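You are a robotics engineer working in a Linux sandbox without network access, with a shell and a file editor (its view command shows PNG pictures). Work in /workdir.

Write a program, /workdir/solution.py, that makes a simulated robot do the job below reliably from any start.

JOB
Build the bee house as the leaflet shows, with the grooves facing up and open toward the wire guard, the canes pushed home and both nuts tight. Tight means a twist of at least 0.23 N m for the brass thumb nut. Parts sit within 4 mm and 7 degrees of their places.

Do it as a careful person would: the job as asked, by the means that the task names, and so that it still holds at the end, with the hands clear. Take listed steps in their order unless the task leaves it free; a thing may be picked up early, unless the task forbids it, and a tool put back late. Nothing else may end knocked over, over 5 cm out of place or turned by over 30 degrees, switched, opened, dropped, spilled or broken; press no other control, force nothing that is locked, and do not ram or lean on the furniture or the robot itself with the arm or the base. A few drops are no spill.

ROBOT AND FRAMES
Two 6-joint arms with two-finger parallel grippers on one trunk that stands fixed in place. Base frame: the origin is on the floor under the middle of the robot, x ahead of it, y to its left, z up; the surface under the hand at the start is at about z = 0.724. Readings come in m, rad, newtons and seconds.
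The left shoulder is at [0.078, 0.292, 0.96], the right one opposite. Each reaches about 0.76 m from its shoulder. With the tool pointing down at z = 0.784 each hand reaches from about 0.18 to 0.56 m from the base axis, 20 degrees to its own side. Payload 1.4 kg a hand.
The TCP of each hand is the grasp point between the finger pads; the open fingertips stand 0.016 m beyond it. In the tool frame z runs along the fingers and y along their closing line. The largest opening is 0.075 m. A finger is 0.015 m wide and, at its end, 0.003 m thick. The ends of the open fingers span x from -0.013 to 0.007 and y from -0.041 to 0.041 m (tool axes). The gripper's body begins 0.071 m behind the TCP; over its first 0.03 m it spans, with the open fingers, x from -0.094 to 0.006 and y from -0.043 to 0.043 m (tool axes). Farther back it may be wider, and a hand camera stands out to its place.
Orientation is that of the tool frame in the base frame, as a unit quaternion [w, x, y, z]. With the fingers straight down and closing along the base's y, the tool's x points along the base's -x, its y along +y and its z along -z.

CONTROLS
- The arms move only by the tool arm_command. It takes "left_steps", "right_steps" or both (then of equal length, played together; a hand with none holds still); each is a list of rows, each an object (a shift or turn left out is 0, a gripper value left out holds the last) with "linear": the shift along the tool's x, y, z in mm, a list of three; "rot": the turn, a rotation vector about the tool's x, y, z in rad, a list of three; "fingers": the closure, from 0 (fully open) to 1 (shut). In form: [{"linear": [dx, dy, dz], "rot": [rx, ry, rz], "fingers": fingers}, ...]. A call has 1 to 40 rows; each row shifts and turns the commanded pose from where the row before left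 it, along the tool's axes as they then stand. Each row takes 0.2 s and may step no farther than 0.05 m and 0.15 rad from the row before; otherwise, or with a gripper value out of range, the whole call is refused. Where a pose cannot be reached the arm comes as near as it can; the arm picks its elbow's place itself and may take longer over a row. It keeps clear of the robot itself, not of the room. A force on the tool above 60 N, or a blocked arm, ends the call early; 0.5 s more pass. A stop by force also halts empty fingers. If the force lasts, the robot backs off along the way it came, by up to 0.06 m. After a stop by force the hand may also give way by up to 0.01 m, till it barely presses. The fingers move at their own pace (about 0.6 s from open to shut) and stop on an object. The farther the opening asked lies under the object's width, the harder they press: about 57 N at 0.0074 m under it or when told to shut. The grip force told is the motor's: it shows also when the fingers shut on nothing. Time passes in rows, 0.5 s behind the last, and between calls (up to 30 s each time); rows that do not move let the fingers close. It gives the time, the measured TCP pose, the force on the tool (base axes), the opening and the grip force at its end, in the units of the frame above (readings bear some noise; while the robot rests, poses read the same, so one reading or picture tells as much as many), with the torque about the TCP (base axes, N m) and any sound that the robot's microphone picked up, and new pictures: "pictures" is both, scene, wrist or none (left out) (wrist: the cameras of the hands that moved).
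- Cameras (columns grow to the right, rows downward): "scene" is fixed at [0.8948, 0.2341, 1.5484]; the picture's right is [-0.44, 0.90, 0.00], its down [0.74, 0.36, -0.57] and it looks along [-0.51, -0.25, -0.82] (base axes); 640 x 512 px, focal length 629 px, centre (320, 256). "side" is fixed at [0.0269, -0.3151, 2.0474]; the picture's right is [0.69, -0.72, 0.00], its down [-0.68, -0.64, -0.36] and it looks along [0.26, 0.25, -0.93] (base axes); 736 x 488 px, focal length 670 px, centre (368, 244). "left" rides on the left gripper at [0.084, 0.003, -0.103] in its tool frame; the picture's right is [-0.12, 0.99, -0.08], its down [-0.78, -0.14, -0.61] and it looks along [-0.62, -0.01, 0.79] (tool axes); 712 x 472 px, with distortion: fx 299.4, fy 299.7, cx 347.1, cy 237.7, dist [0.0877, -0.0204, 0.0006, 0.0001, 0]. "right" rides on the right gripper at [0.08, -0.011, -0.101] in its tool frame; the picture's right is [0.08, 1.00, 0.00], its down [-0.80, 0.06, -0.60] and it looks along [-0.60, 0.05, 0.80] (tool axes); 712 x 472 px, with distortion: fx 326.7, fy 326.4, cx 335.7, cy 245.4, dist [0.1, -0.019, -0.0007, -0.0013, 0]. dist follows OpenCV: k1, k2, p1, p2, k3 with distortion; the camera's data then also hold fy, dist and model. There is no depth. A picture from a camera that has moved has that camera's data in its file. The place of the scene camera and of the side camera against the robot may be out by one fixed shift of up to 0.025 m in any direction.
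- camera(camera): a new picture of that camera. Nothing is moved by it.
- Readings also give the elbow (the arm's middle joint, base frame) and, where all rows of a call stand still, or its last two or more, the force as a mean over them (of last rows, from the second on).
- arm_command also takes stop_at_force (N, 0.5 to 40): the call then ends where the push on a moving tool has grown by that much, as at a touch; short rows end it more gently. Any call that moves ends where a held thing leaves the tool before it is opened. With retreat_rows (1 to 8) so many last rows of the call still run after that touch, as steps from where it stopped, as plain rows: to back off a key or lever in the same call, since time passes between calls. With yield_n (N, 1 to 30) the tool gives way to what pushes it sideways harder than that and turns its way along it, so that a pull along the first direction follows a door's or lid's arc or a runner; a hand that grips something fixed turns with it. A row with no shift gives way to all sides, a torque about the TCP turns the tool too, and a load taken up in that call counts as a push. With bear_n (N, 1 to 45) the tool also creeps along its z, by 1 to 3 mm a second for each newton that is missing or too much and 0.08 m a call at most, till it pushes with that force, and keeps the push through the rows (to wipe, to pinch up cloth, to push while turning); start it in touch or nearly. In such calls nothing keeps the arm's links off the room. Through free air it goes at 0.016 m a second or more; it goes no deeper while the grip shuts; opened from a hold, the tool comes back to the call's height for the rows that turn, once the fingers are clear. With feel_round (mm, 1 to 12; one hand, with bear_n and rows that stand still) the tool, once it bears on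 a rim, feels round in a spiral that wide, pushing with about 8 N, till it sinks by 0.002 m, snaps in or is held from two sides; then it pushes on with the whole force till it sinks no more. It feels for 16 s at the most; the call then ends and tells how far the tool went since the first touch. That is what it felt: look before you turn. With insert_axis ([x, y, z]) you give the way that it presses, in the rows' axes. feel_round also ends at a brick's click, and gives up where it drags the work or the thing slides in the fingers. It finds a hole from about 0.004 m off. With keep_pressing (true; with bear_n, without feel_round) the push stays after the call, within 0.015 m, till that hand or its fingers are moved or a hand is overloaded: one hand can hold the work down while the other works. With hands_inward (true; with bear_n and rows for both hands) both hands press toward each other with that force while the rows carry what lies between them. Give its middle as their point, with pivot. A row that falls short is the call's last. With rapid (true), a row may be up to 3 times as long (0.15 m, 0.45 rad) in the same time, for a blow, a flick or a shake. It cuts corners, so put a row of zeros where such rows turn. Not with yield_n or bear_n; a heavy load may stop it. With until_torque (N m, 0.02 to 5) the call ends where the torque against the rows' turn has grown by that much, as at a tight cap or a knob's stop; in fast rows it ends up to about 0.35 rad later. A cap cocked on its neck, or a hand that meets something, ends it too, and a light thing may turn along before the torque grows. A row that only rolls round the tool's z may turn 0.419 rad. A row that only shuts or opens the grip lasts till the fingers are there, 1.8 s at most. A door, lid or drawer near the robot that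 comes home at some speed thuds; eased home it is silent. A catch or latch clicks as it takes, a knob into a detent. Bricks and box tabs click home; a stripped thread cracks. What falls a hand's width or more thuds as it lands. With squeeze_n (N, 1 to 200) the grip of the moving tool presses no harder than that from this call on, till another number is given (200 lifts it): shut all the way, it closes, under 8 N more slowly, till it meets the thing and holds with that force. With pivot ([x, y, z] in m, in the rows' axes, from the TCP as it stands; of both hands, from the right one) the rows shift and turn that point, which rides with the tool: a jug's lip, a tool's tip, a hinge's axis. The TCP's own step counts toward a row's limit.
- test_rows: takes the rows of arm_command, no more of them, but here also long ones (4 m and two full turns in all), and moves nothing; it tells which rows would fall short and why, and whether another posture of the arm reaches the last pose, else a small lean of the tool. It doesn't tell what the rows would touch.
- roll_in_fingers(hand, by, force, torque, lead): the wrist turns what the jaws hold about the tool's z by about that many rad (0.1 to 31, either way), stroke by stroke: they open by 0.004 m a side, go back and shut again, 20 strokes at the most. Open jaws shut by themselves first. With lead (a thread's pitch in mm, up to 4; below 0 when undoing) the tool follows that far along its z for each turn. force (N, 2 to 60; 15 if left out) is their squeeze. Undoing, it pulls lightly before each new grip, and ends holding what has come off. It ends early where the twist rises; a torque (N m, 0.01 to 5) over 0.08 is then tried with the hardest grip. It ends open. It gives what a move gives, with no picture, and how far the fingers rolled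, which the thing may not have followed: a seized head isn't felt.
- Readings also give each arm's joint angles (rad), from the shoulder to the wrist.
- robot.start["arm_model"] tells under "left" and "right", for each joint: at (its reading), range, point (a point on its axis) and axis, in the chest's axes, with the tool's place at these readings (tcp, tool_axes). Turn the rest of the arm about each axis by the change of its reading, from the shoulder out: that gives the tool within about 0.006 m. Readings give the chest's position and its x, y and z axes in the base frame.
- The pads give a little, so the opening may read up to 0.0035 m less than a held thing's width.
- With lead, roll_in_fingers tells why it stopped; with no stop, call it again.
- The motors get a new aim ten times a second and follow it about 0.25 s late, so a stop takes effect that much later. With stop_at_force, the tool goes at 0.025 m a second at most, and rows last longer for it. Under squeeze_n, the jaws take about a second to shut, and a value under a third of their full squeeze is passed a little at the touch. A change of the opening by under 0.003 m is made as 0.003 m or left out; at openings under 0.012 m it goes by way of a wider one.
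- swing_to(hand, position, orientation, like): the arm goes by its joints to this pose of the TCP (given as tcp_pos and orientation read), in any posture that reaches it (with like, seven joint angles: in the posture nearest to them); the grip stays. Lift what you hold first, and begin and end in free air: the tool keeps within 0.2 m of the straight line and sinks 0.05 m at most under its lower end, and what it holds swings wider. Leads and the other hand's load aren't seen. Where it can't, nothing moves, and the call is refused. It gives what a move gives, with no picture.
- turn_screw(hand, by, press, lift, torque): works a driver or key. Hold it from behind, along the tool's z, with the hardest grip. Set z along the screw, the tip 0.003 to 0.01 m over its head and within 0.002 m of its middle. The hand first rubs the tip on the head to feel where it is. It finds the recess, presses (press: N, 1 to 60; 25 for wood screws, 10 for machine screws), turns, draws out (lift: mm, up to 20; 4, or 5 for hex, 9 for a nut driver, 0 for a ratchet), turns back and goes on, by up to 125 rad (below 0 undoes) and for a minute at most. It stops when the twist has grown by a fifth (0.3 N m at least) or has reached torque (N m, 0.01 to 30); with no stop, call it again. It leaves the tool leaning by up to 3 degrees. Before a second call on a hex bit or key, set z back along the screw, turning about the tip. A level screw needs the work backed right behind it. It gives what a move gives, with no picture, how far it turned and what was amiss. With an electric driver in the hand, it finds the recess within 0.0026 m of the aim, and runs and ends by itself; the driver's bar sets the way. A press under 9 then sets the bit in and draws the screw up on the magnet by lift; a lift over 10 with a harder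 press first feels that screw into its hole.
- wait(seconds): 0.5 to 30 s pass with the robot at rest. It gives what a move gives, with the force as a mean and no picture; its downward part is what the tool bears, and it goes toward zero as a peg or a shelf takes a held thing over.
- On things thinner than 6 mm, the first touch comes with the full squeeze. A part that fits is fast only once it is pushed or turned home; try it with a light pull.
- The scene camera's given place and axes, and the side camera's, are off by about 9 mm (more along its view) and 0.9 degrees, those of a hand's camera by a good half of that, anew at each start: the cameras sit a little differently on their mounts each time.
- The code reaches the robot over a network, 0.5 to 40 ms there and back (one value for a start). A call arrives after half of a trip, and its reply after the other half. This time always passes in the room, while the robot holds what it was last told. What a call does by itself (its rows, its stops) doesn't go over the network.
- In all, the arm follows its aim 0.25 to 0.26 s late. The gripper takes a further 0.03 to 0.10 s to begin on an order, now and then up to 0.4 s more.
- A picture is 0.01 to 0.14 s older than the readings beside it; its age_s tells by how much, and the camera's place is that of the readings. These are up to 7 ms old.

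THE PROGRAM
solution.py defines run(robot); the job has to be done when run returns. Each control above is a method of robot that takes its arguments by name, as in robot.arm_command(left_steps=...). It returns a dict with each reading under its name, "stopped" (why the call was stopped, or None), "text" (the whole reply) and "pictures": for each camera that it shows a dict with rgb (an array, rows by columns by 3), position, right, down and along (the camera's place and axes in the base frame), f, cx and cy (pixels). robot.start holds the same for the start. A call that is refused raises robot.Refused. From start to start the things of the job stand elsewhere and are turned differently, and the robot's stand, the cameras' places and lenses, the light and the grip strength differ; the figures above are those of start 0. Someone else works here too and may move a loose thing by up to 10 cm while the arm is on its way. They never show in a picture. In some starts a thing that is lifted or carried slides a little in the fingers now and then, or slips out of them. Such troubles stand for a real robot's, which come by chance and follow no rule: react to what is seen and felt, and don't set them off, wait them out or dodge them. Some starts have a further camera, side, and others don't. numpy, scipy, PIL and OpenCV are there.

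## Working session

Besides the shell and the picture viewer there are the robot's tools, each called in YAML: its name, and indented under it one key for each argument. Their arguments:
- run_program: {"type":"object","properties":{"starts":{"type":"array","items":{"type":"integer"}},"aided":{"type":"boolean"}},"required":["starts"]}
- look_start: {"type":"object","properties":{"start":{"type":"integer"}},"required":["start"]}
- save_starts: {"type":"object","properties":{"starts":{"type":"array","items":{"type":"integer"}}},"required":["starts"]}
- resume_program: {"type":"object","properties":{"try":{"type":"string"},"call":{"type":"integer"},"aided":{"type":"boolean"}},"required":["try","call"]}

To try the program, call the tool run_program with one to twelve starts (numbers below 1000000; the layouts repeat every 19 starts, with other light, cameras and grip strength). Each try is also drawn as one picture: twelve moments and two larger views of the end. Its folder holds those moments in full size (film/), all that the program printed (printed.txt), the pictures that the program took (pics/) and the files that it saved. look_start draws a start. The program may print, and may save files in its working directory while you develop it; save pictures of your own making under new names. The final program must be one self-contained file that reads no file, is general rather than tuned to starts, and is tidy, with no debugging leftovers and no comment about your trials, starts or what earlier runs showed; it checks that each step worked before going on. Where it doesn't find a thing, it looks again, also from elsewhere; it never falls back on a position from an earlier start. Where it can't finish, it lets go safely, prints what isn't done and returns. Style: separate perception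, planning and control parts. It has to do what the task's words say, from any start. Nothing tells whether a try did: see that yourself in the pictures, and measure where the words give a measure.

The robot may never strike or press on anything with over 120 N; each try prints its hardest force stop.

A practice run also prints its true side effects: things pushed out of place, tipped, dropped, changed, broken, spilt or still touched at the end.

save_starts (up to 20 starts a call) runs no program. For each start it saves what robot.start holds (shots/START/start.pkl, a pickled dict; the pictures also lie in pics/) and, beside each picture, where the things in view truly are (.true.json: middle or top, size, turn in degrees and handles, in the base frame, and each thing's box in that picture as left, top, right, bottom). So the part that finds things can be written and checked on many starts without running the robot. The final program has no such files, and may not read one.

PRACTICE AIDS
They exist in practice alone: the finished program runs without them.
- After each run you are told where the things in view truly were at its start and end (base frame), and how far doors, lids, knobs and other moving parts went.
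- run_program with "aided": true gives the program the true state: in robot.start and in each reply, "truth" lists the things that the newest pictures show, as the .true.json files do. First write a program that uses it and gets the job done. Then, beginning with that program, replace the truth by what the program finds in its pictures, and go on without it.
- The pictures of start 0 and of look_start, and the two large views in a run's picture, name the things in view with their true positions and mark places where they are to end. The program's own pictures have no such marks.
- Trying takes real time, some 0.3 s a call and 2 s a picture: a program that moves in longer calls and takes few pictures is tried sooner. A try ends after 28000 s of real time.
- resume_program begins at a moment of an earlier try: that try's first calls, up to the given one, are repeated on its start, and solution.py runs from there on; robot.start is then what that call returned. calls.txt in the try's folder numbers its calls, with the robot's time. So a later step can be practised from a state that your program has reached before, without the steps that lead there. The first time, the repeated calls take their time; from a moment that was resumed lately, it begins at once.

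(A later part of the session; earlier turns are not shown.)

```bash
cd /workdir && cat src/70_job.py
```

```text
# =============================================================================
# Control: the job
# =============================================================================

SURVEY = {
    "left": [(290, 130, 930, 0, -15), (400, 150, 930, -10, 5), (290, 330, 930, 0, -20), (300, 250, 930, 55, 5),
             (440, 340, 930, 0, 0), (400, 330, 920, -60, 15), (300, 360, 930, -10, 20), (500, 300, 930, 0, 15)],
    "right": [(250, -240, 950, -50, 10), (250, -245, 930, 0, -12), (380, -170, 930, -10, 0), (330, -170, 920, 60, 10),
              (290, -70, 930, 0, -15), (400, -70, 930, 10, 10), (350, -100, 920, -45, 20), (300, -170, 930, 0, 20)],
}


def survey(robot, hands):
    """Views of the whole table from both hands."""
    views = [hand.view for hand in hands]
    for places in zip(*(SURVEY[hand.side] for hand in hands)):
        rows = [hand.rows(hand.paced(hand.joints_for(straight(hand.pose, pose(*place) @ DOWN)), 230))
                for hand, place in zip(hands, places)]
        count = max(map(len, rows)) + 1
        reply = robot.arm_command(pictures="wrist", **{
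            hand.side + "_steps": some + [{"linear": [0, 0, 0]}] * (count - len(some)) for hand, some in zip(hands, rows)})
        for hand in hands:
            hand.read(reply)
            views.append(View(hand.picture, hand.arm, hand.joints, hand.width))
    return views


class Builder:
    """Carries out the steps with both hands, looking before and after each."""

    PATIENCE, TIGHT = 7, 0.36

    def __init__(self, robot):
        self.robot = robot
        self.hands = [Hand(robot, side) for side in ("left", "right")]
        self.room = Room(survey(robot, self.hands))
        self.planner = Planner(self.room, self.hands)
        self.steps = leaflet_steps()

    @property
    def floor(self):
        return self.room.all(FLOOR)[0]

    def look(self, hands, doubts):
        """Corrects the hands, their loads and the parts in view by a picture from each hand."""
        for hand in hands:
            picture = hand.picture or self.robot.camera(camera=hand.side)["pictures"][hand.side]
            hand.view = View(picture, hand.arm, hand.joints, hand.width, self.planner.other(hand).solids)
            hand.drift, hand.picture = np.eye(4), None
            if hand.held:
                hand.held.attach(hand.view)
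        fit = self.room.observe([hand.view for hand in hands], doubts)
        for hand in hands:
            hand.drift = twist(untwist(hand.view.pose @ inverse(hand.arm.tool(hand.joints) @ hand.arm.mount())))
            if hand.held:
                hand.held.attach(hand)
        trace_look(self, hands, doubts, fit)
        return fit

    def travel(self, hand, tool, width=None, picture=False):
        """Takes a hand to a pose by a free way; the other hand makes room if it has to."""
        other = self.planner.other(hand)
        way = self.planner.route(hand, tool, width or hand.width)
        near = self.planner.berth(hand, arm_solids(hand.arm, hand.arm.joints(tool), tool, OPEN, hand.load)[None])[0] < 30
        if (way is None or near) and tool is not self.planner.homes[hand]:
            self.park(other)
            way = self.planner.route(hand, tool, width or hand.width)
        if way is None:
            raise Setback(f"no free way for the {hand.side} hand")
        hand.fly(way, width, picture=picture)

    def park(self, hand):
        if norm((hand.pose - self.planner.homes[hand])[:3, 3]) > 20:
            self.travel(hand, self.planner.homes[hand])

    def watch(self, hand, point, parts, skip=0, height=70):
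        """Brings a hand's camera to where it sees these parts; tells whether there is such a place."""
        for tool in self.planner.viewpoints(hand, point, parts, height)[skip:skip + 3]:
            if norm((tool - hand.pose)[:3, 3]) < 30 and np.trace(tool[:3, :3].T @ hand.pose[:3, :3]) > 2.95:
                return True
            if self.planner.route(hand, tool, hand.width) is not None:
                self.travel(hand, tool, None if hand.held else OPEN, picture=True)
                return True
        return False

    def search(self, shape, near=(400, 0)):
        """Looks for one more part of a shape: from three sides round a place, then all over the table."""
        places = np.array(list(itertools.product((250, 450, 650), range(-480, 480, 190))))
        places = sorted(places[self.planner.inland(places) > -120], key=lambda place: norm(place - near))
        views = []
        for number, place in enumerate(np.array([near] * 3 + places)):
            ghosts = [Part(shape, pose(*place + offset, self.room.table)) for offset in itertools.product((-70, 0, 70), repeat=2)]
            for hand in sorted(self.hands, key=lambda hand: norm(hand.arm.base[:2] - place)):
                if not hand.held and self.watch(hand, ghosts[4].middle, ghosts, skip=6 * number * (number < 3), height=160):
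                    self.look([hand], {})
                    views.append(hand.view)
                    for part in self.room.detect(shape, views[-3:], 1, place - 140, place + 140):
                        self.room.resolve([part], views[-3:])
                        return part
                    break
        raise Setback(f"no {shape.name} is to be seen")

    def find_again(self, part):
        """Searches for a part that is not where it was; what it carries has gone with it."""
        family, clutter = self.room.family(part), self.room.clutter
        self.room.parts = [other for other in self.room.parts if other not in family]
        self.room.clutter = np.concatenate([clutter, solids_of(family)])
        found = self.search(assembly(part, family), part.middle[:2])
        part.pose, part.direction_proof = found.pose, found.direction_proof
        self.room.parts[-1:], self.room.clutter = family, clutter

    def confirm(self, hand, part):
        """Looks at a resting part; if it is not where it was, it is searched for."""
        doubt = (1, 0.5, 0, 3, 0, 0.5) if part.parent else (15, 2, 0, 0, 0, 1) if part.shape is CANE else NUDGED
        if self.look([hand], {part: doubt}).quality(part) < 0.5:
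            self.relocate([hand], part.parent or part)

    def check_house(self, eyes, doubts=()):
        if self.look(eyes, {self.floor: NUDGED, **dict(doubts)}).quality(self.floor, unseen=1.0) < 0.5:
            self.relocate(eyes, self.floor)

    def relocate(self, eyes, part):
        if self.look(eyes, {part: PUSHED}).quality(part) < 0.55:
            self.find_again(part)
            raise Setback(f"the {part.shape.name} has been moved")

    def grip(self, hand, part, grasp):
        """Looks at a part from just above and shuts the fingers on it."""
        grasps, before = GRASPS[part.shape], part.pose
        self.travel(hand, shift(z=42) @ part.pose @ grasp, grasps.opening, picture=True)
        self.confirm(hand, part)
        if part.shape is BLOCK and part.direction_proof < 6 - self.planner.setbacks / 2:
            self.watch(hand, part.middle, [Part(BLOCK_ENDS, part.pose)], skip=self.planner.setbacks // 2)
            self.confirm(hand, part)
            raise Setback("the bores of the cane block are not to be seen")
        if dot(before[:3, 0], part.pose[:3, 0]) < 0:
            raise Setback(f"the {part.shape.name} lies the other way round")
        tool = part.pose @ grasp
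        hand.glide(shift(z=30) @ tool, tool)
        trace("   at grip", (inverse(tool) @ hand.pose)[:3, 3])
        hand.set_width(0)
        trace("   width", hand.width)
        if not grasps.holds(hand.width):
            part.failed_grasps.append(grasp)
            hand.set_width(grasps.opening)
            hand.glide(shift(z=42) @ tool)
            raise Setback(f"the grasp of the {part.shape.name} failed")

    def pick(self, hand, part, grasp):
        self.grip(hand, part, grasp)
        hand.held = part
        part.attach(hand)
        part.local = shift(y=-part.local[1, 3]) @ part.local
        hand.glide(shift(z=100 if part.shape in WALLS else 35) @ hand.pose, speed=120)

    def let_go(self, hand, parent, width, *way):
        hand.set_width(width)
        hand.held.attach(parent)
        hand.held = None
        hand.glide(*way, speed=140, picture=True)

    def put_down(self, hand, spot):
        part = hand.held
        self.travel(hand, shift(z=35) @ spot @ inverse(part.local), picture=True)
        self.look([hand], {})
        tool = spot @ inverse(part.local)
        hand.glide(shift(z=25) @ tool, shift(z=-1.5) @ tool)
        self.let_go(hand, None, GRASPS[part.shape].opening, shift(z=42) @ tool)
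        part.pose = spot
        self.confirm(hand, part)

    def slide(self, hand, part, touch, move):
        """Slides a flat part over the table with the fingertips."""
        self.travel(hand, shift(z=30) @ part.pose @ touch, 0, picture=True)
        self.confirm(hand, part)
        hand.glide(part.pose @ touch)
        hand.glide(move @ part.pose @ touch, speed=60, force=-6 * Z)
        part.pose = shift(*transform(hand.pose - part.pose @ touch, 16 * Z)[:2]) @ part.pose
        trace("   slid", hand.force, coordinates(part.pose))
        hand.glide(shift(z=40) @ hand.pose)
        hand.set_width(OPEN, picture=True)
        self.relocate([hand], part)
        trace("   slid", coordinates(part.pose))

    def offset(self, part, goal):
        """How far a part is out of its seat along the way, and its miss across it (floor's axes)."""
        miss = (inverse(self.floor.pose) @ part.pose - goal.seat)[:3, 3]
        return miss @ goal.way_out, miss - (miss @ goal.way_out) * goal.way_out

    def tool_at(self, hand, goal, distance):
        return self.floor.pose @ goal.at(distance) @ inverse(hand.held.local)

    def pass_gate(self, hand, goal, gate, eyes):
        """Takes the held part through a gate; while it is held up, it is drawn back, looked at and tried again."""
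        part = hand.held
        on_rod = part.shape not in (CANE, *WALLS)
        ends = np.outer([-1, 1], X * (ROD_X * (part.shape is not NUT) if on_rod else part.shape.bounds[1, 0]))

        def lag_behind(frame):
            return (transform(inverse(self.floor.pose) @ part.pose - frame, ends) @ goal.way_out).max()

        for attempt in range(18 if on_rod else 7):
            if attempt == 4:
                self.add_witness(eyes, part)
            way = entry(goal, gate, unit(-part.local[0, :3] * [1, 1, 0]), attempt)
            if (attempt % 3 == 1 if on_rod else attempt) or (attempt == 0 and part.shape in (ROOF, NUT, *WALLS)):
                hand.glide(self.floor.pose @ shift(*7 * goal.way_out) @ way[0] @ inverse(part.local), picture=True)
                self.check_house(eyes)
                trace("   before", coordinates(inverse(self.floor.pose @ shift(*7 * goal.way_out) @ way[0]) @ part.pose))
                if lag_behind(way[0]) > 20:
                    break
            tools = self.floor.pose @ way @ inverse(part.local)
            hand.glide(shift(*rotate(self.floor.pose, 4 * goal.way_out)) @ tools[0], tools[0])
            if norm(hand.force) < 3:
                hand.trim()
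            hand.play(hand.joints_for(tools), picture=not on_rod)
            if not on_rod:
                self.check_house(eyes)
            trace("   fed", attempt, lag_behind(way[-1]), self.offset(part, goal)[1], hand.force)
            if lag_behind(way[-1]) < (6 if part.shape is CANE else 4.5):
                return
            hand.glide(shift(*rotate(self.floor.pose, 8 * goal.way_out)) @ hand.pose)
        hand.glide(self.tool_at(hand, goal, goal.clear))
        raise Setback(f"the {part.shape.name} does not go in")

    def add_witness(self, eyes, part):
        """Lets the other hand look on too, if it can."""
        other = self.planner.other(eyes[0])
        if other not in eyes and self.watch(other, (part.middle + self.floor.middle) / 2, [part, self.floor]):
            eyes.append(other)

    def push_home(self, goal):
        """Pushes a part into its seat with the shut fingers, and looks where it ends."""
        hand, tool = self.planner.push(goal.part, goal)

        def tool_at(distance):
            return self.floor.pose @ goal.at(distance) @ tool

        self.travel(hand, tool_at(max(goal.gap + 16, goal.slack + 10)), 0, picture=True)
        self.check_house([hand])
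        hand.glide(tool_at(-10), speed=45, picture=True)
        goal.part.local = goal.seat
        self.check_house([hand])
        lag = max(transform(hand.pose - tool_at(0), 16 * Z) @ rotate(self.floor.pose, goal.way_out), 0)
        trace("   pushed", transform(hand.pose - tool_at(0), 16 * Z), hand.force)
        goal.part.local = goal.at(lag)
        hand.glide(tool_at(lag + 22), picture=True)
        self.inspect([hand], goal, 0.2 if goal.shape in WALLS else 5)

    def inspect(self, eyes, goal, doubt):
        """Looks where a part sits that has been let go; along its way it may be off by the doubt."""
        part = goal.part
        fit = self.look(eyes, {self.floor: NUDGED, part: np.r_[np.where(goal.way_out, doubt, 1), 1, min(doubt, 3), 1]})
        trace("   placed", fit.quality(part), coordinates(inverse(goal.seat) @ part.local))
        if fit.quality(part, unseen=1.0) < 0.35:
            part.attach(None)
            goal.part = None
            self.find_again(part)
            raise Setback(f"the {part.shape.name} has not stayed in its place")

    def seat(self, goal):
        """Makes sure that a fitted part is home; if it will not go, it counts as loose again."""
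        for limit in (2, 2.5, 3):
            if goal.gap > limit:
                self.push_home(goal)
        if goal.gap > 4:
            goal.part.attach(None)
            goal.part = None
            raise Setback(f"the {goal.shape.name} does not go home")

    def fit(self, hand, goal):
        """Brings the held part into its seat and lets go of it."""
        part = hand.held
        risk = self.planner.fitting(hand, part, goal, inverse(part.local)[None])
        part.local = part.local @ inverse(alike_turns(part.shape)[risk.argmin()])
        self.travel(hand, self.tool_at(hand, goal, goal.clear), picture=True)
        eyes = [hand]
        if part.shape in (ROOF, NUT):
            self.add_witness(eyes, part)
        self.check_house(eyes)
        trace("   hover", coordinates(inverse(self.floor.pose @ goal.at(goal.clear)) @ part.pose), "grasp", coordinates(inverse(part.local) @ DOWN))
        for gate in goal.gates:
            self.pass_gate(hand, goal, gate, eyes)
        distance = self.planner.release_distance(hand, goal)
        distance = max(distance + 4, 40) if part.shape is CANE else distance - 0.5
        hand.glide(self.tool_at(hand, goal, distance))
        trace("   release", distance, *self.offset(part, goal), hand.force)
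        away = shift(z=ROD_TOP + 35 - transform(inverse(self.floor.pose), hand.pose[:3, 3])[2]) @ hand.pose
        self.let_go(hand, self.floor, GRASPS[part.shape].width + 7, away)
        goal.part, part.local = part, goal.at(distance * (part.shape is CANE))
        self.inspect(eyes, goal, 5 + goal.gap / 5)

    def bring_floor_near(self, place):
        """Slides the house toward a work place."""
        def near(aim):
            return norm((coordinates(self.floor.pose)[[0, 1, 3]] - aim) @ np.linalg.inv(WORK_SPREAD)) < 1.4

        end = place
        for _ in range(6):
            if near(end):
                return
            frames, end = self.planner.floor_path(place)
            if near(end):
                return
            hand, grasp, count = self.planner.stroke(frames)
            trace("stroke", hand.side, coordinates(grasp @ DOWN), count)
            self.park(self.planner.other(hand))
            self.drag(hand, grasp, frames[1:count])

    def drag(self, hand, grasp, frames):
        """Slides the house along some poses, pushing on where its friction holds the soft arm back."""
        self.grip(hand, self.floor, grasp)
        self.floor.attach(hand)
        tools, force = frames @ inverse(self.floor.local), np.zeros(3)
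        try:
            hand.glide(*tools, speed=70)
            while norm(miss := transform(tools[-1] - hand.pose, 9 * Z) * [1, 1, 0]) > 6 and norm(force) < 9:
                trace("   dragged", hand.force, force, miss)
                force += unit(miss) * min(0.17 * norm(miss), 5)
                hand.glide(tools[-1], speed=50, force=force)
            trace("   dragged", hand.force, force, miss)
            hand.glide(hand.pose)
        finally:
            x, y, _, yaw = coordinates(self.floor.pose @ shift(z=70))[:4]
            self.floor.local, self.floor.parent = pose(x, y, frames[0, 2, 3], yaw), None
            hand.set_width(GRASPS[FLOOR].opening)
        hand.glide(shift(z=75) @ hand.pose, picture=True)
        self.relocate([hand], self.floor)
        trace("   floor", coordinates(self.floor.pose))

    def turn(self, hand, tools, firm):
        """Turns a nut by one stroke; tells the largest twist and the last pose that was reached.

        A firm stroke bears down, so that the house stays put, and goes in steps that shorten as the twist rises.
        """
        hand.set_width(0, squeeze_n=200 if firm else 15)
        path, done, twists = hand.pressing(hand.joints_for(tools), -Z * (14 if firm else 3)), 0, [0.0]
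        held = GRASPS[NUT].holds(hand.width)
        while held and done < len(path) - 1 and twists[-1] < self.TIGHT and np.sum(np.array(twists) > 0.2) < 7:
            count = len(path) if not firm else 3 if done and twists[-1] < 0.12 else 1
            start, done = done, min(done + count, len(path) - 1)
            hand.play(path[[start, *range(start, done + 1)]])
            twists.append(hand.torque)
            trace("   turned", firm, done, hand.torque, hand.force)
        hand.glide(hand.pose)
        hand.set_width(GRASPS[NUT].width + 11, squeeze_n=200)
        if not held:
            raise Setback("the grasp of the nut failed")
        return max(twists) * firm, done

    def tighten(self, nut):
        """Runs a nut down with a light grip, then turns it firmly until the wrist feels enough twist."""
        hand, stroke = self.planner.sweep(nut)
        self.park(self.planner.other(hand))
        self.travel(hand, shift(*nut.pose[:3, 3] + 40 * Z) @ stroke[0], GRASPS[NUT].opening, picture=True)
        self.check_house([hand])
        hand.glide(shift(*nut.pose[:3, 3] + 25 * Z) @ stroke[0], shift(*nut.pose[:3, 3]) @ stroke[0], picture=True)
        slips = 0
        for turns in np.arange(0, 12, len(stroke) / 50):
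            self.check_house([hand], {nut: ON_THREAD})
            gap, tools = nut.local[2, 3] - WALL_TOP - ROOF.level, shift(*nut.pose[:3, 3]) @ stroke
            trace("  nut", hand.side, len(stroke), gap, (hand.pose - tools[0])[:3, 3], coordinates(self.floor.pose)[[0, 1, 3]])
            largest, done = self.turn(hand, tools, firm=gap < 1.0 or turns > 7.5)
            slips += largest > 0.8 * self.TIGHT
            if largest >= self.TIGHT or slips == 2:
                hand.glide(shift(z=45) @ hand.pose)
                return
            hand.play(hand.joints_for(tools[done::-1]), picture=True)
        raise Setback("the nut does not get tight")

    def take_next(self, goals):
        """Takes up a part for one of these goals, or first brings it within reach or sight."""
        cost, _, part, hand, grasp = self.planner.choose(goals)
        trace("PLAN", part.shape.name, hand.side, cost, coordinates(part.pose)[[0, 1, 3]], coordinates(grasp @ DOWN)[[0, 3, 4]])
        risk = self.planner.taking(hand, part, part.pose, grasp[None])[0] if cost < np.inf else cost
        if risk > 7 and part.shape in (PALE_TRAY, DARK_TRAY, BLOCK, ROOF):
            effort, slider, touch, move = self.planner.slide(part)
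            if effort < risk:
                trace("slide", risk, effort, slider.side, move[:2, 3], coordinates(part.pose @ touch @ DOWN))
                self.slide(slider, part, touch, move)
                return
        if cost == np.inf:
            raise Setback(f"the {part.shape.name} is out of reach")
        self.pick(hand, part, grasp)

    def advance(self, goals):
        """Reaches one of these goals and takes it off the list."""
        for _ in range(12):
            for goal in goals:
                if goal.part:
                    self.seat(goal)
                    return goals.remove(goal)
            hand = next((hand for hand in self.hands if hand.held), None)
            if not hand:
                self.take_next(goals)
                continue
            goal, spot = self.planner.destination(hand, goals)
            if spot is None:
                self.fit(hand, goal)
            else:
                self.put_down(hand, spot)
        raise Setback(f"no grasp suits the {goals[0].shape.name}")

    def take_stock(self):
        """Searches for what has slipped out of a hand or has not been seen yet."""
        for hand in self.hands:
            if hand.held and not GRASPS[hand.held.shape].holds(hand.width):
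                part, hand.held = hand.held, None
                part.attach(None)
                self.find_again(part)
        while missing := self.room.missing():
            self.search(missing[0])

    def persist(self, task, *arguments):
        """Carries out a task, trying it again after a setback."""
        for self.planner.setbacks in range(self.PATIENCE + 1):
            save(self)
            self.take_stock()
            try:
                return task(*arguments)
            except (Setback, self.robot.Refused) as setback:
                trace("SETBACK", setback)
                if self.planner.setbacks == self.PATIENCE:
                    raise Setback(setback) from None

    def build(self):
        for goals in filter(None, self.steps):
            if goals[0].shape in WORK_PLACES:
                self.persist(self.bring_floor_near, WORK_PLACES[goals[0].shape])
            while goals:
                self.persist(self.advance, goals)
        nuts = self.room.all(NUT)
        for nut in nuts + nuts[:1]:
            self.persist(self.tighten, nut)

    def withdraw(self):
        """Sets down what the hands still hold and takes them clear."""
        for hand in self.hands:
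            with contextlib.suppress(Setback):
                if hand.held:
                    self.put_down(hand, self.planner.resting_place(hand))
            with contextlib.suppress(Setback):
                if hand.held:
                    hand.glide(shift(z=self.room.table - hand.held.solids[..., 2].min()) @ hand.pose, stop_at_force=6)
            with contextlib.suppress(Setback):
                if hand.held:
                    self.let_go(hand, None, GRASPS[hand.held.shape].opening, shift(z=60) @ hand.pose)
                self.park(hand)


def run(robot):
    builder = Builder(robot)
    try:
        builder.build()
        print("The bee house is built and both nuts are tight.")
    except Setback as setback:
        left = [f"fitting a {goal.shape.name}" for goals in builder.steps for goal in goals] + ["tightening the nuts"]
        print(f"Stopped because {setback}. Not done: {', '.join(dict.fromkeys(left))}.")
    builder.withdraw()
```

```bash
cd /workdir && cat src/50_planning.py
```

```text
# =============================================================================
# Planning: the leaflet's steps, grasps and free paths
# =============================================================================

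OPEN = 75.0
# Where the house should stand (x, y, yaw) so that the hands reach it from the step with this part on.
WORK_PLACES = {CANE: (418.0, -25.0, 0.0), SHORT_WALL: (378.0, -10.0, 0.0)}
WORK_SPREAD = np.array([[10.0, 0, 0], [0, 60, 6], [0, 0, 7]])


class Setback(Exception):
    """A step did not work out; it may be tried again."""


@dataclass(eq=False)
class Goal:
    """A part's seat in the floor's frame and the way out of it.

    Along that way lie the gates, where the part has to find a hole or a rod, the distance from
    which it is clear of the house, and the slack within which it may be let go. Far out, the way
    may bow to the front or back.
    """

    shape: Shape
    seat: np.ndarray
    way_out: np.ndarray
    gates: tuple
    clear: float
    slack: float
    bow: float = 0.0
    part: Part = None

    def at(self, distance):
        return shift(self.bow * (distance / self.clear) ** 3) @ shift(*np.multiply.outer(self.way_out, distance)) @ self.seat

    @property
    def gap(self):
        """How far the worse end of the part is out of its seat."""
        return (transform(self.part.local - self.seat, self.shape.bounds * X) @ self.way_out).max()


def leaflet_steps():
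    """The steps of the leaflet; the goals within one step may be reached in any order."""
    def layer(shape, y, level):
        height = DECK + 16 * level
        return Goal(shape, pose(0, y, height), Z, (ROD_TOP - height, DOWEL_TOP - height), ROD_TOP - height + 16, 18)

    def cane(y):
        return Goal(CANE, pose(BORE_DEPTH - 100, y, STACK_TOP - BORE_Z), -X, (BORE_DEPTH,), BORE_DEPTH + 16, 62)

    def wall(shape, x, y, yaw):
        return Goal(shape, pose(x, y, DECK - SLOT_DEPTH, yaw), Z, (SLOT_DEPTH,), 104, 7, 9 * np.sign(x))

    def on_rods(shape, x, y, height, slack):
        return Goal(shape, pose(x, y, height), Z, (ROD_TOP - height,), ROD_TOP - height + 16, slack)

    return [*([layer(PALE_TRAY, ROD_Y, level), layer(DARK_TRAY, -ROD_Y, level)] for level in range(3)),
            [layer(BLOCK, y, 3) for y in (ROD_Y, -ROD_Y)],
            [cane(y + offset) for y in (-ROD_Y, ROD_Y) for offset in (-BORE_Y, BORE_Y)],
            [wall(SHORT_WALL, 0, y, 0) for y in (0, SIDE_SLOT, -SIDE_SLOT)],
            [wall(LONG_WALL, BACK_SLOT, 0, 90), wall(GUARD, FRONT_SLOT, 0, 90)],
            [on_rods(ROOF, 0, 0, WALL_TOP, 4)],
            [on_rods(NUT, ROD_X, y, THREAD_TOP, 0) for y in (ROD_Y, -ROD_Y)]]


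def entry(goal, gate, forward, attempt):
    """Poses, one for each row, that take a part through a gate; `forward` points from the wrist to the part.

    The part sways from side to side, and it starts short of its place, because it slides away from
    the wrist when it is held up. A wall goes corner first, slides to the slot's end and is levelled.
    """
    search = 0.8 * max(attempt - 1, 0) ** 0.6 * np.array([np.cos(2.4 * attempt), np.sin(2.4 * attempt)])
    count = np.arange(39 if goal.shape in (CANE, *WALLS) else 14 if attempt else 5)
    sway = np.sin(count * np.pi / 2)

    def phases(*values):
        return np.interp(count / count[-1], (0, 0.53, 0.68, 0.92, 1), values)

    if goal.shape is CANE:
        return (shift(0, phases(1, 1, 0.7, 0.2, 0) * (search[0] + 2.5 * sway), phases(1, 0.7, 0.2, 0, 0) * (search[1] + 2.5))
                @ goal.at(gate - phases(-3, 6, 9, 13, 14)))
    if goal.shape in WALLS:
        end = np.sign(forward[0]) * goal.shape.bounds[1, 0]
        corner = pose(end + np.sign(end) * phases(-12, -12, 7, 5, 0), phases(1, 1, 0.3, 0.5, 0) * (search[0] + 5 * sway),
                      tilt=phases(1, 1, 1, 0, 0) * -380 / end)
        return goal.at(gate - phases(-3, 8, 7, 7, 7)) @ corner @ shift(-end)
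    aside = 0.6 * np.r_[search, 0] + np.outer(min(attempt, 1) * phases(1, 1, 1, 0.3, 0) * sway, np.cross(2.5 * Z, forward))
    return goal.at(gate - phases(-2, 2, 3.5, 6, 7)) @ pose(*(aside - 0.4 * forward).T)


class Grasps:
    """Tool poses in a part's frame, each with a cost; the part's width there, and how wide to open for it."""

    def __init__(self, width, opening, places, yaws=(0, 180), tilts=(-30, -15, 0, 10, 20, 30, 40, 50)):
        self.width, self.opening = width, opening
        rows = [(*place, yaw, tilt) for place in places for yaw in yaws for tilt in tilts]
        x, y, lowest, cost, yaw, self.tilts = np.array(rows, float).T
        turn = pose(yaw=yaw, tilt=self.tilts) @ DOWN
        pad = rotate(turn, [0, 0, 9])
        tip = rotate(turn, [[-8, 0, 16], [5.5, 0, 16]])[..., 2].min(-1)
        self.tools = shift(x - pad[:, 0], y - pad[:, 1], lowest - tip) @ turn
        self.costs = cost + (np.abs(self.tilts - 10) / 35) ** 3

    def holds(self, width):
        return -4.5 < width - self.width < 2.5


def places_along(xs, lowest, unbalance):
    return [(x, 0, lowest, (x / unbalance) ** 2) for x in sorted({side * x for x in xs for side in (-1, 1)})]


GRASPS = {
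    PALE_TRAY: Grasps(45, 58, places_along((0, 18, 36), 3.5, 25)),
    DARK_TRAY: Grasps(45, 58, places_along((0, 18, 36), 3.5, 25)),
    BLOCK: Grasps(45, 58, places_along((0, 18, 36), 6, 25)),
    CANE: Grasps(12, 26, [(x, 0, -5.5, 3 * (abs(x) < 20)) for x in (-42, -10, 10, 42)]),
    SHORT_WALL: Grasps(8, 22, places_along((0, 18, 36), 78, 22)),
    LONG_WALL: Grasps(8, 22, places_along((0, 20, 40), 81, 22)),
    GUARD: Grasps(8, 22, places_along((0, 20, 40), 78, 22)),
    ROOF: Grasps(17.2, 36, [(x - 5, 0, 14.5, (x / 18) ** 2) for x in (-30, -15, 0, 15, 30)]),
    NUT: Grasps(23.6, 40, [(0, 0, 13.5, 0)], range(0, 360, 15), (-30, -15, 0, 20, 40, 50, 55)),
    FLOOR: Grasps(45, 53, [(x, y, z, z / 12 - 5) for x in (-36, 36) for y in (-ROD_Y, ROD_Y) for z in (60, 76)]),
}


def alike_turns(shape):
    """The turns about its z that leave a shape as it was."""
    return pose(yaw=np.arange(0, 360, 360 / shape.symmetry if shape.symmetry else 30))


def placed(frames, solids):
    return transform(frames, solids.reshape(-1, 3)).reshape(frames.shape[:-2] + solids.shape)


def gaps(moving, fixed, most=16.0):
    """For each set of moving solids its least distance from the fixed ones, by separating axes."""
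    result = np.full(len(moving), most)
    fixed_low, fixed_high = fixed.min(1) - most, fixed.max(1) + most
    normals, sides = face_planes(fixed)[..., :3], fixed[:, [1, 2, 4]] - fixed[:, :1]
    for start in range(0, len(moving), 300):
        some = moving[start:start + 300]
        near = ((some.min(2)[:, :, None] < fixed_high) & (some.max(2)[:, :, None] > fixed_low)).all(-1)
        number, solid, other = np.nonzero(near)
        own = some[number, solid]
        ridges = own[:, [1, 3, 5, 7, 2, 4]] - own[:, [0, 2, 4, 6, 0, 0]]
        crossed = np.cross(ridges[:, :, None], sides[other, None]).reshape(-1, 18, 3)
        axes = np.concatenate([face_planes(own)[..., :3], normals[other], unit(crossed + 1e-4 * Z)], 1)
        mine, theirs = own @ axes.mT, fixed[other] @ axes.mT
        apart = np.maximum(mine.min(1) - theirs.max(1), theirs.min(1) - mine.max(1)).max(1)
        np.minimum.at(result, start + number, apart)
    return result


def arm_solids(arm, joints, tools, width, load=NO_SOLIDS):
    """The solids of an arm from its elbow on, with a load that is given in the tool frame."""
    links, camera = arm.links(joints), transform(arm.mount(), CAMERA_SOLID)
    return np.concatenate([placed(tools, np.concatenate([gripper_solids(width), WRIST_SOLIDS, [camera], load]))]
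                          + [placed(links[link], solid[None]) for link, solid in LINK_SOLIDS.items()], -3)


def blindness(arm, tools):
    """For each tool pose a cost that rises as the chest hides the fingers' surroundings from the camera."""
    eye, spot = (transform(tools, point) - CHEST_SOLID[7] for point in (arm.mount()[:3, 3], 20 * X + 16 * Z))
    above = (eye[..., 0] < 0) & (np.abs(eye[..., 1] + CHEST_SOLID[7, 1]) < CHEST_SOLID[7, 1])
    return above * np.maximum(np.cross(unit(spot - eye), unit(eye * [1, 0, 1]))[..., 1], 0) * 40


def risks(arm, tools, width, obstacles, load=NO_SOLIDS):
    """For each tool pose a cost that rises near joint limits and obstacles, and is infinite beyond them."""
    flat = tools.reshape(-1, 4, 4)
    result = np.full(len(flat), np.inf)
    near = np.flatnonzero(arm.margin(arm.nominal_joints(flat)) > -0.08)
    joints = arm.joints(flat[near])
    margin = arm.margin(joints)
    near, joints, margin = near[margin > 0], joints[margin > 0], margin[margin > 0]
    gap = gaps(arm_solids(arm, joints, flat[near], width, load), obstacles)
    result[near] = np.where(gap > -1.5, 6 * np.exp(-margin / 0.1) + 12 * np.exp(-gap.clip(-2) / 2.2), np.inf)
    return result.reshape(tools.shape[:-2]) + blindness(arm, tools)


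class Planner:
    """Chooses hands, grasps, resting places, viewpoints and paths from what is known of the room."""

    REGRASP, ARM_BERTH = 7.0, 45.0

    def __init__(self, room, hands):
        self.room, self.hands = room, hands
        self.chance, self.setbacks = np.random.default_rng(0), 0
        self.ground = ConvexHull(np.concatenate([part.edges["point"][:, :2] for part in room.parts])).equations
        self.homes = {hand: self.home(hand) for hand in hands}

    def home(self, hand):
        """A pose at which a hand is clear of the room and out of the other hand's way."""
        x, y, z, tilt = np.array(list(itertools.product((170, 230, 290), (200, 270, 340), (990, 1060), (-30, -15, 0)))).T
        tools = pose(x, -hand.arm.sign * y, z, tilt=tilt) @ DOWN
        gap = gaps(arm_solids(hand.arm, hand.arm.joints(tools), tools, OPEN), self.obstacles(), 40.0)
        return tools[np.argmin(risks(hand.arm, tools, OPEN, self.obstacles()) + (x - y) / 60 - gap / 5)]

    def obstacles(self, *left_out):
        table = corners((100, -900, 600), (1200, 900, self.room.table - 5))
        return np.concatenate([solids_of(self.room.parts, *left_out), self.room.clutter, SHOULDER_SOLIDS, [CHEST_SOLID, table]])

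    def inland(self, points):
        """How far points lie within the ground on which the parts were found, which is surely table."""
        return -(points[..., :2] @ self.ground[:, :2].T + self.ground[:, 2]).max(-1)

    def taking(self, hand, part, frames, tools):
        """The risk of each grasp for the part lying at each of these poses."""
        grips = frames[..., None, :, :] @ tools
        opening, obstacles = GRASPS[part.shape].opening, self.obstacles(part)
        result = risks(hand.arm, grips, opening, obstacles)
        free = np.isfinite(result)
        result[free] = np.maximum(result[free], risks(hand.arm, shift(z=40) @ grips[free], opening, obstacles))
        return result + 5 * sum(norm((tools - failed)[:, :3, 3]) < 15 for failed in part.failed_grasps)

    def fitting(self, hand, part, goal, tools):
        """The risk of each grasp for fitting the part, for each of its alike turns."""
        floor, = self.room.all(FLOOR)
        distances = np.array([goal.clear, (goal.clear + goal.slack) / 2, goal.slack, goal.slack / 2, 0])
        frames = floor.pose @ goal.at(distances)[:, None] @ alike_turns(goal.shape)
        width = GRASPS[goal.shape].width + (0 if goal.shape in WALLS else 7)
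        risk = risks(hand.arm, frames[:, :, None] @ tools, width, self.obstacles(part))
        result = np.maximum(risk[:2].max(0), (risk[0] + risk[2]) * 0.7) + np.minimum(risk[3:], 3).mean(0) * 0.4
        return np.where((goal.shape is NUT) & (tools[:, 2, 2] > -0.992), np.inf, result)

    def free_spots(self, part, count=90):
        """Some poses at which a part can rest on the table, well apart from the others."""
        x, y, yaw = self.chance.uniform((200, -420, 0), (560, 420, 360), (4000, 3)).T
        frames = pose(x, y, self.room.table - part.shape.bounds[0, 2], yaw)
        solids = placed(frames, part.shape.solids[:1])
        free = (self.inland(solids).min((1, 2)) > -12) & (self.inland(frames[:, :3, 3]) > 20) & (part.shape not in WALLS)
        free[free] = gaps(solids[free], self.obstacles(part)[:-1]) > 11
        order = np.argsort(np.abs(y[free]) * self.chance.random(free.sum()) ** 2)
        return frames[free][order[:count]]

    def free_slots(self):
        rack, = self.room.all(WALL_RACK)
        taken = np.array([wall.local[1, 3] for wall in self.room.parts if wall.parent is rack])
        return np.array([rack.pose @ pose(0, y, RACK_BOTTOM, yaw) for y in RACK_SLOTS for yaw in (0, 180)
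                         if (np.abs(taken - y) > 10).all()])

    def stopovers(self, part, goal):
        """Resting places for a change of grasp, the cost of each grasp there, and the cost from there to the goal."""
        grasps, spots = GRASPS[part.shape], self.free_spots(part)
        there = np.stack([self.taking(hand, part, spots, grasps.tools) for hand in self.hands], 1)
        final = np.array([self.fitting(hand, part, goal, grasps.tools).min(0) for hand in self.hands])
        onward = (there + final + grasps.costs).min((1, 2)) + self.REGRASP
        by_another = (there + onward[:, None, None]).min(0, initial=np.inf)
        return spots, there, np.minimum(onward, (there + by_another + grasps.costs).min((1, 2)) + self.REGRASP)

    def choose(self, goals):
        """The cheapest next move toward one of the goals: (cost, goal, part, hand, grasp); setbacks vary the choice."""
        options = []
        for goal in goals:
            grasps = GRASPS[goal.shape]
            for part in self.room.loose(goal.shape):
                first = np.array([self.taking(hand, part, part.pose, grasps.tools) for hand in self.hands])
                first += self.setbacks * self.chance.random(first.shape)
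                final = np.array([self.fitting(hand, part, goal, grasps.tools).min(0) for hand in self.hands])
                options.append([first + grasps.costs + final, first + grasps.costs, goal, part])
        if not options:
            raise Setback(f"a {goals[0].shape.name} is missing")
        for option in sorted(options, key=lambda option: option[1].min()):
            direct, first, goal, part = option
            if min(other[0].min() for other in options) > first.min() + self.REGRASP + 3:
                _, there, onward = self.stopovers(part, goal)
                option[0] = np.minimum(direct, first + (there + onward[:, None, None]).min(0, initial=np.inf))
        costs, _, goal, part = min(options, key=lambda option: option[0].min())
        side, number = np.unravel_index(costs.argmin(), costs.shape)
        return costs.min(), goal, part, self.hands[side], GRASPS[part.shape].tools[number]

    def destination(self, hand, goals):
        """The goal that suits the part in a hand best, and where to put it down first if it needs a new grasp."""
        part, grasp = hand.held, inverse(hand.held.local)[None]
        options = [(self.fitting(hand, part, goal, grasp).min() + 4 * self.setbacks * self.chance.random(), goal, None)
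                   for goal in goals if goal.shape is part.shape]
        for _, goal, _ in list(options):
            if min(option[0] for option in options) > self.REGRASP:
                spots, _, onward = self.stopovers(part, goal)
                costs = self.taking(hand, part, spots, grasp)[:, 0] + np.minimum(onward, 100)
                options += [(cost, goal, spot) for cost, spot in zip(costs, spots)]
        cost, goal, spot = min(options, key=lambda option: option[0])
        if cost == np.inf:
            raise Setback(f"the {part.shape.name} can neither be fitted nor put down")
        return goal, spot

    def resting_place(self, hand):
        spots = self.free_slots() if hand.held.shape in WALLS else self.free_spots(hand.held)
        costs = self.taking(hand, hand.held, spots, inverse(hand.held.local)[None])
        if costs.min(initial=np.inf) == np.inf:
            raise Setback(f"there is no room to put the {hand.held.shape.name} down")
        return spots[costs.argmin()]

    def release_distance(self, hand, goal):
        """How near to its seat a hand can bring its part and still open."""
        floor, = self.room.all(FLOOR)
        distances = np.arange(goal.slack + 1.0)
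        tools = floor.pose @ goal.at(distances) @ inverse(hand.held.local)
        solids = arm_solids(hand.arm, hand.arm.joints(tools), tools, GRASPS[goal.shape].width + 7)
        return distances[gaps(solids, self.obstacles(hand.held)) > 2].min(initial=goal.slack)

    def slide(self, part):
        """How to slide a flat part to where it is easier to take: (cost, hand, pose of the shut fingers, shift)."""
        grasps, obstacles = GRASPS[part.shape], self.obstacles(part)
        moves = self.chance.uniform((-220, -180), (100, 180), (1200, 2))
        ways = shift(*np.linspace(0, moves, 8).T) @ part.pose
        gap = gaps(placed(ways.reshape(-1, 4, 4), part.shape.solids), obstacles[:-1]).reshape(ways.shape[:2])
        free = (gap.min(1) > min(gap[0, 0] - 1, 6)) & (self.inland(ways[:, -1, :3, 3]) > 35)
        moves, ends = shift(*moves[free][:70].T), ways[free][:70, -1]
        there = np.min([self.taking(hand, part, ends, grasps.tools) + grasps.costs for hand in self.hands], (0, 2))
        yaw, tilt = np.array(list(itertools.product(range(-150, 151, 15), (-15, 0, 15, 30, 45)))).T
        tools = pose(*part.middle[:2], part.solids[..., 2].max() + np.abs(tilt) / 15, yaw, tilt) @ DOWN @ shift(z=-16)
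        along = np.linspace(moves, np.eye(4), 3, endpoint=False)[:, :, None] @ tools
        costs = np.array([risks(hand.arm, shift(z=np.array([[0], [30]])) @ tools, 0, obstacles).max(0) + np.abs(tilt) / 30
                          + risks(hand.arm, along, 0, obstacles).max(0) for hand in self.hands])
        costs += (there + norm(moves[:, :3, 3]) / 60)[:, None]
        if costs.min(initial=np.inf) == np.inf:
            return np.inf, None, None, None
        side, move, number = np.unravel_index(costs.argmin(), costs.shape)
        return costs.min(), self.hands[side], inverse(part.pose) @ tools[number], moves[move]

    def push(self, part, goal):
        """A hand that can push a part home, and the pose of its shut fingers in the part's frame."""
        low, high = part.shape.bounds
        if part.shape is CANE:
            lean, yaw, tilt = np.array(list(itertools.product((15, 25), (-90, 90), (0, 20, 40)))).T
            tools, costs = pose(low[0] - 1, 0, -4, tilt=lean) @ pose(yaw=yaw, tilt=tilt), lean / 10
        else:
            x, yaw, tilt = np.array(list(itertools.product((0, -38, 38), range(0, 360, 30), (0, 15, 30)))).T
            tools, costs = pose(x, 0, high[2] + tilt / 15, yaw, tilt), np.abs(x) / 15 + tilt / 20
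        tools = tools @ DOWN @ shift(z=-16)
        frames = self.room.all(FLOOR)[0].pose @ goal.at(np.array([0, goal.slack + 10]))[:, None]
        risk = np.array([risks(hand.arm, frames @ tools, 0, self.obstacles(part)).max(0) for hand in self.hands])
        side, number = np.unravel_index((risk + costs).argmin(), risk.shape)
        if risk[side, number] == np.inf:
            raise Setback(f"the {part.shape.name} cannot be pushed home")
        return self.hands[side], tools[number]

    def floor_path(self, place):
        """Poses along which the floor can slide past the other things to near a work place, and where they end."""
        floor, = self.room.all(FLOOR)
        start = coordinates(floor.pose)[[0, 1, 3]]
        misses = self.chance.normal(size=(500, 3)) * self.chance.random((500, 1)) * 1.5
        ends = place + misses @ WORK_SPREAD
        vias = start + self.chance.uniform((-220, -70, -25), (0, 70, 25), (500, 3)) * self.chance.random((500, 1)) ** 0.3
        vias[:100] = start
        turned = np.where(self.chance.random((500, 1)) < 0.5, vias, np.c_[vias[:, :2], ends[:, 2]])
        legs = [np.linspace(a, b, 12, axis=1) for a, b in itertools.pairwise([start + 0 * vias, vias, turned, ends])]
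        ways = np.concatenate(legs, 1)
        frames = pose(ways[..., 0], ways[..., 1], floor.pose[2, 3], ways[..., 2])
        others = self.obstacles(*self.room.family(floor))[:-1]
        outline = corners(FLOOR.bounds[0], (*FLOOR.bounds[1, :2], DECK))[None]
        gap = gaps(placed(frames.reshape(-1, 4, 4), outline), others).reshape(ways.shape[:2])
        costs = (np.exp(-gap / 4).mean(1) * 10 + np.exp(-gap.min(1) / 3) * 3 + np.maximum(55 - self.inland(ways).min(1), 0) / 3
                 + norm(misses) ** 2 + norm(np.diff(ways, axis=1)).sum(1) / 80)
        trace("floor path", costs.min(), ways[costs.argmin(), [0, 11, 23, 35]], gap[costs.argmin()].min())
        return frames[costs.argmin()], ends[costs.argmin()]

    def stroke(self, frames):
        """The hand and the grasp that can take the floor farthest along some poses, and how many of them."""
        floor, = self.room.all(FLOOR)
        grasps = GRASPS[FLOOR]
        risk = np.array([risks(hand.arm, floor.pose @ grasps.tools, grasps.opening, self.obstacles())
                         for hand in self.hands])
        others = self.obstacles(*self.room.family(floor))
        along = np.array([risks(hand.arm, frames[:, None] @ grasps.tools, grasps.opening, others) for hand in self.hands])
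        costs = np.maximum.accumulate(along, 1) + (risk + grasps.costs)[:, None] - 0.6 * np.arange(len(frames))[:, None]
        side, last, number = np.unravel_index(costs.argmin(), costs.shape)
        if not np.isfinite(costs.min()):
            raise Setback("the house is out of reach")
        return self.hands[side], grasps.tools[number], last + 1

    def sweep(self, nut):
        """The hand that can turn a nut farthest in one stroke, and its poses relative to the nut's foot."""
        tools = pose(yaw=np.arange(192, -193, -8)) @ shift(z=28) @ DOWN
        strokes = []
        for hand in self.hands:
            risk = risks(hand.arm, shift(*nut.pose[:3, 3]) @ tools, GRASPS[NUT].opening,
                         self.obstacles(*self.room.family(nut.parent)))
            strokes += [(hand, tools[run]) for run in ndimage.find_objects(ndimage.label(risk < 4.5)[0])]
        hand, tools = max(strokes, key=lambda stroke: len(stroke[1]), default=(None, []))
        if len(tools) < 4:
            raise Setback("no hand has room to turn the nut")
        return hand, tools

    def route(self, hand, tool, width):
        """Joint angles along a free way to a tool pose: up, across and down; None if there is none."""
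        arm, obstacles = hand.arm, self.obstacles(hand.held)
        width, load = max(width, hand.width), hand.load

        def room_along(joints):
            if arm.margin(joints).min() < min(arm.margin(joints[0]), 0) - 0.06:
                return np.array([-np.inf])
            solids = arm_solids(arm, joints, arm.tool(joints), width, load)
            return np.minimum(gaps(solids, obstacles), self.berth(hand, solids))

        def exits(end, wanted, scatter):
            inward = unit((arm.base + (240, 60 * arm.sign, 0) - end[:3, 3]) * [1, 1, 0])
            for rise, back in itertools.product((0, 35, 70, 115, 170), (0, 50, 120)):
                for corner in (min(rise, 35) * Z, min(back, 50) * inward, rise * Z + min(back, 20) * inward):
                    offsets = [corner, back * inward + rise * Z] + self.chance.normal(0, scatter, (2, 3))
                    middle, last = shift(*offsets.T) @ end
                    joints = arm.joints(np.concatenate([straight(end, middle), straight(middle, last, 20)]))
                    gap = room_along(joints)
                    if gap[-1] > wanted + 2 and gap.min() >= min(gap[0] - 1.5, wanted):
                        yield joints
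                        break

        def length(joints):
            return np.abs(np.diff(joints, axis=0) * [2, 2, 2, 1, 1, 0.7]).max(1).sum()

        for wanted, scatter in ((8, 0), (4, 0), (3, 15), (2, 30)):
            ways = []
            for first, last in itertools.product(*(exits(end, wanted, scatter) for end in (arm.tool(hand.joints), tool))):
                between = np.linspace(first[-1], last[-1], int(length(np.array([first[-1], last[-1]])) / 0.07) + 2)
                ways.append((between, np.concatenate([first, between, last[::-1]])))
            for between, way in sorted(ways, key=lambda pair: length(pair[1])):
                gap = room_along(between)
                if gap.min() >= min(2 * wanted - 1, gap[0] - 0.5, gap[-1] - 0.5) > 0:
                    return way
        return None

    def other(self, hand):
        return self.hands[1 - self.hands.index(hand)]

    def berth(self, hand, solids):
        """How much farther than the robot demands some solids of a hand are from the other arm."""
        return gaps(solids, self.other(hand).solids, self.ARM_BERTH + 45) - self.ARM_BERTH

    def viewpoints(self, hand, point, parts, height):
        """Tool poses above some height from which a hand's camera sees these parts round a point, the best first."""
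        other, camera = self.other(hand), hand.arm.mount()
        yaw, tilt, reach = np.array(list(itertools.product(range(-140, 141, 20), (-30, -15, 0, 15, 30, 45),
                                                           (170, 230, 300, 400))), float).T
        turn = pose(yaw=yaw, tilt=tilt) @ DOWN
        tools = shift(*point) @ turn @ shift(*-transform(camera, np.outer(reach, unit(Z - 0.3 * Y))).T)
        joints = hand.arm.joints(tools)
        free = (hand.arm.margin(joints) > 0.12) & (tools[:, 2, 3] > self.room.table + height)
        free &= self.inland(tools[:, :3, 3]) > -70
        solids = arm_solids(hand.arm, joints[free], tools[free], OPEN, hand.load)
        free[free] = ((np.minimum(gaps(solids, self.obstacles(hand.held), 30.0), self.berth(hand, solids)) >= 30)
                      & (self.berth(hand, solids + 70 * Z) > 5))
        view = copy.copy(hand.view)
        view.other_arm = face_planes(other.solids)
        hiders = [face_planes(solids_of(self.room.parts, part)) for part in parts]

        def worth(tool):
            view.pose = tool @ camera
            return np.prod([view_worth(part, view, planes) + 1 for part, planes in zip(parts, hiders)])

        return sorted(tools[free], key=worth, reverse=True)
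```

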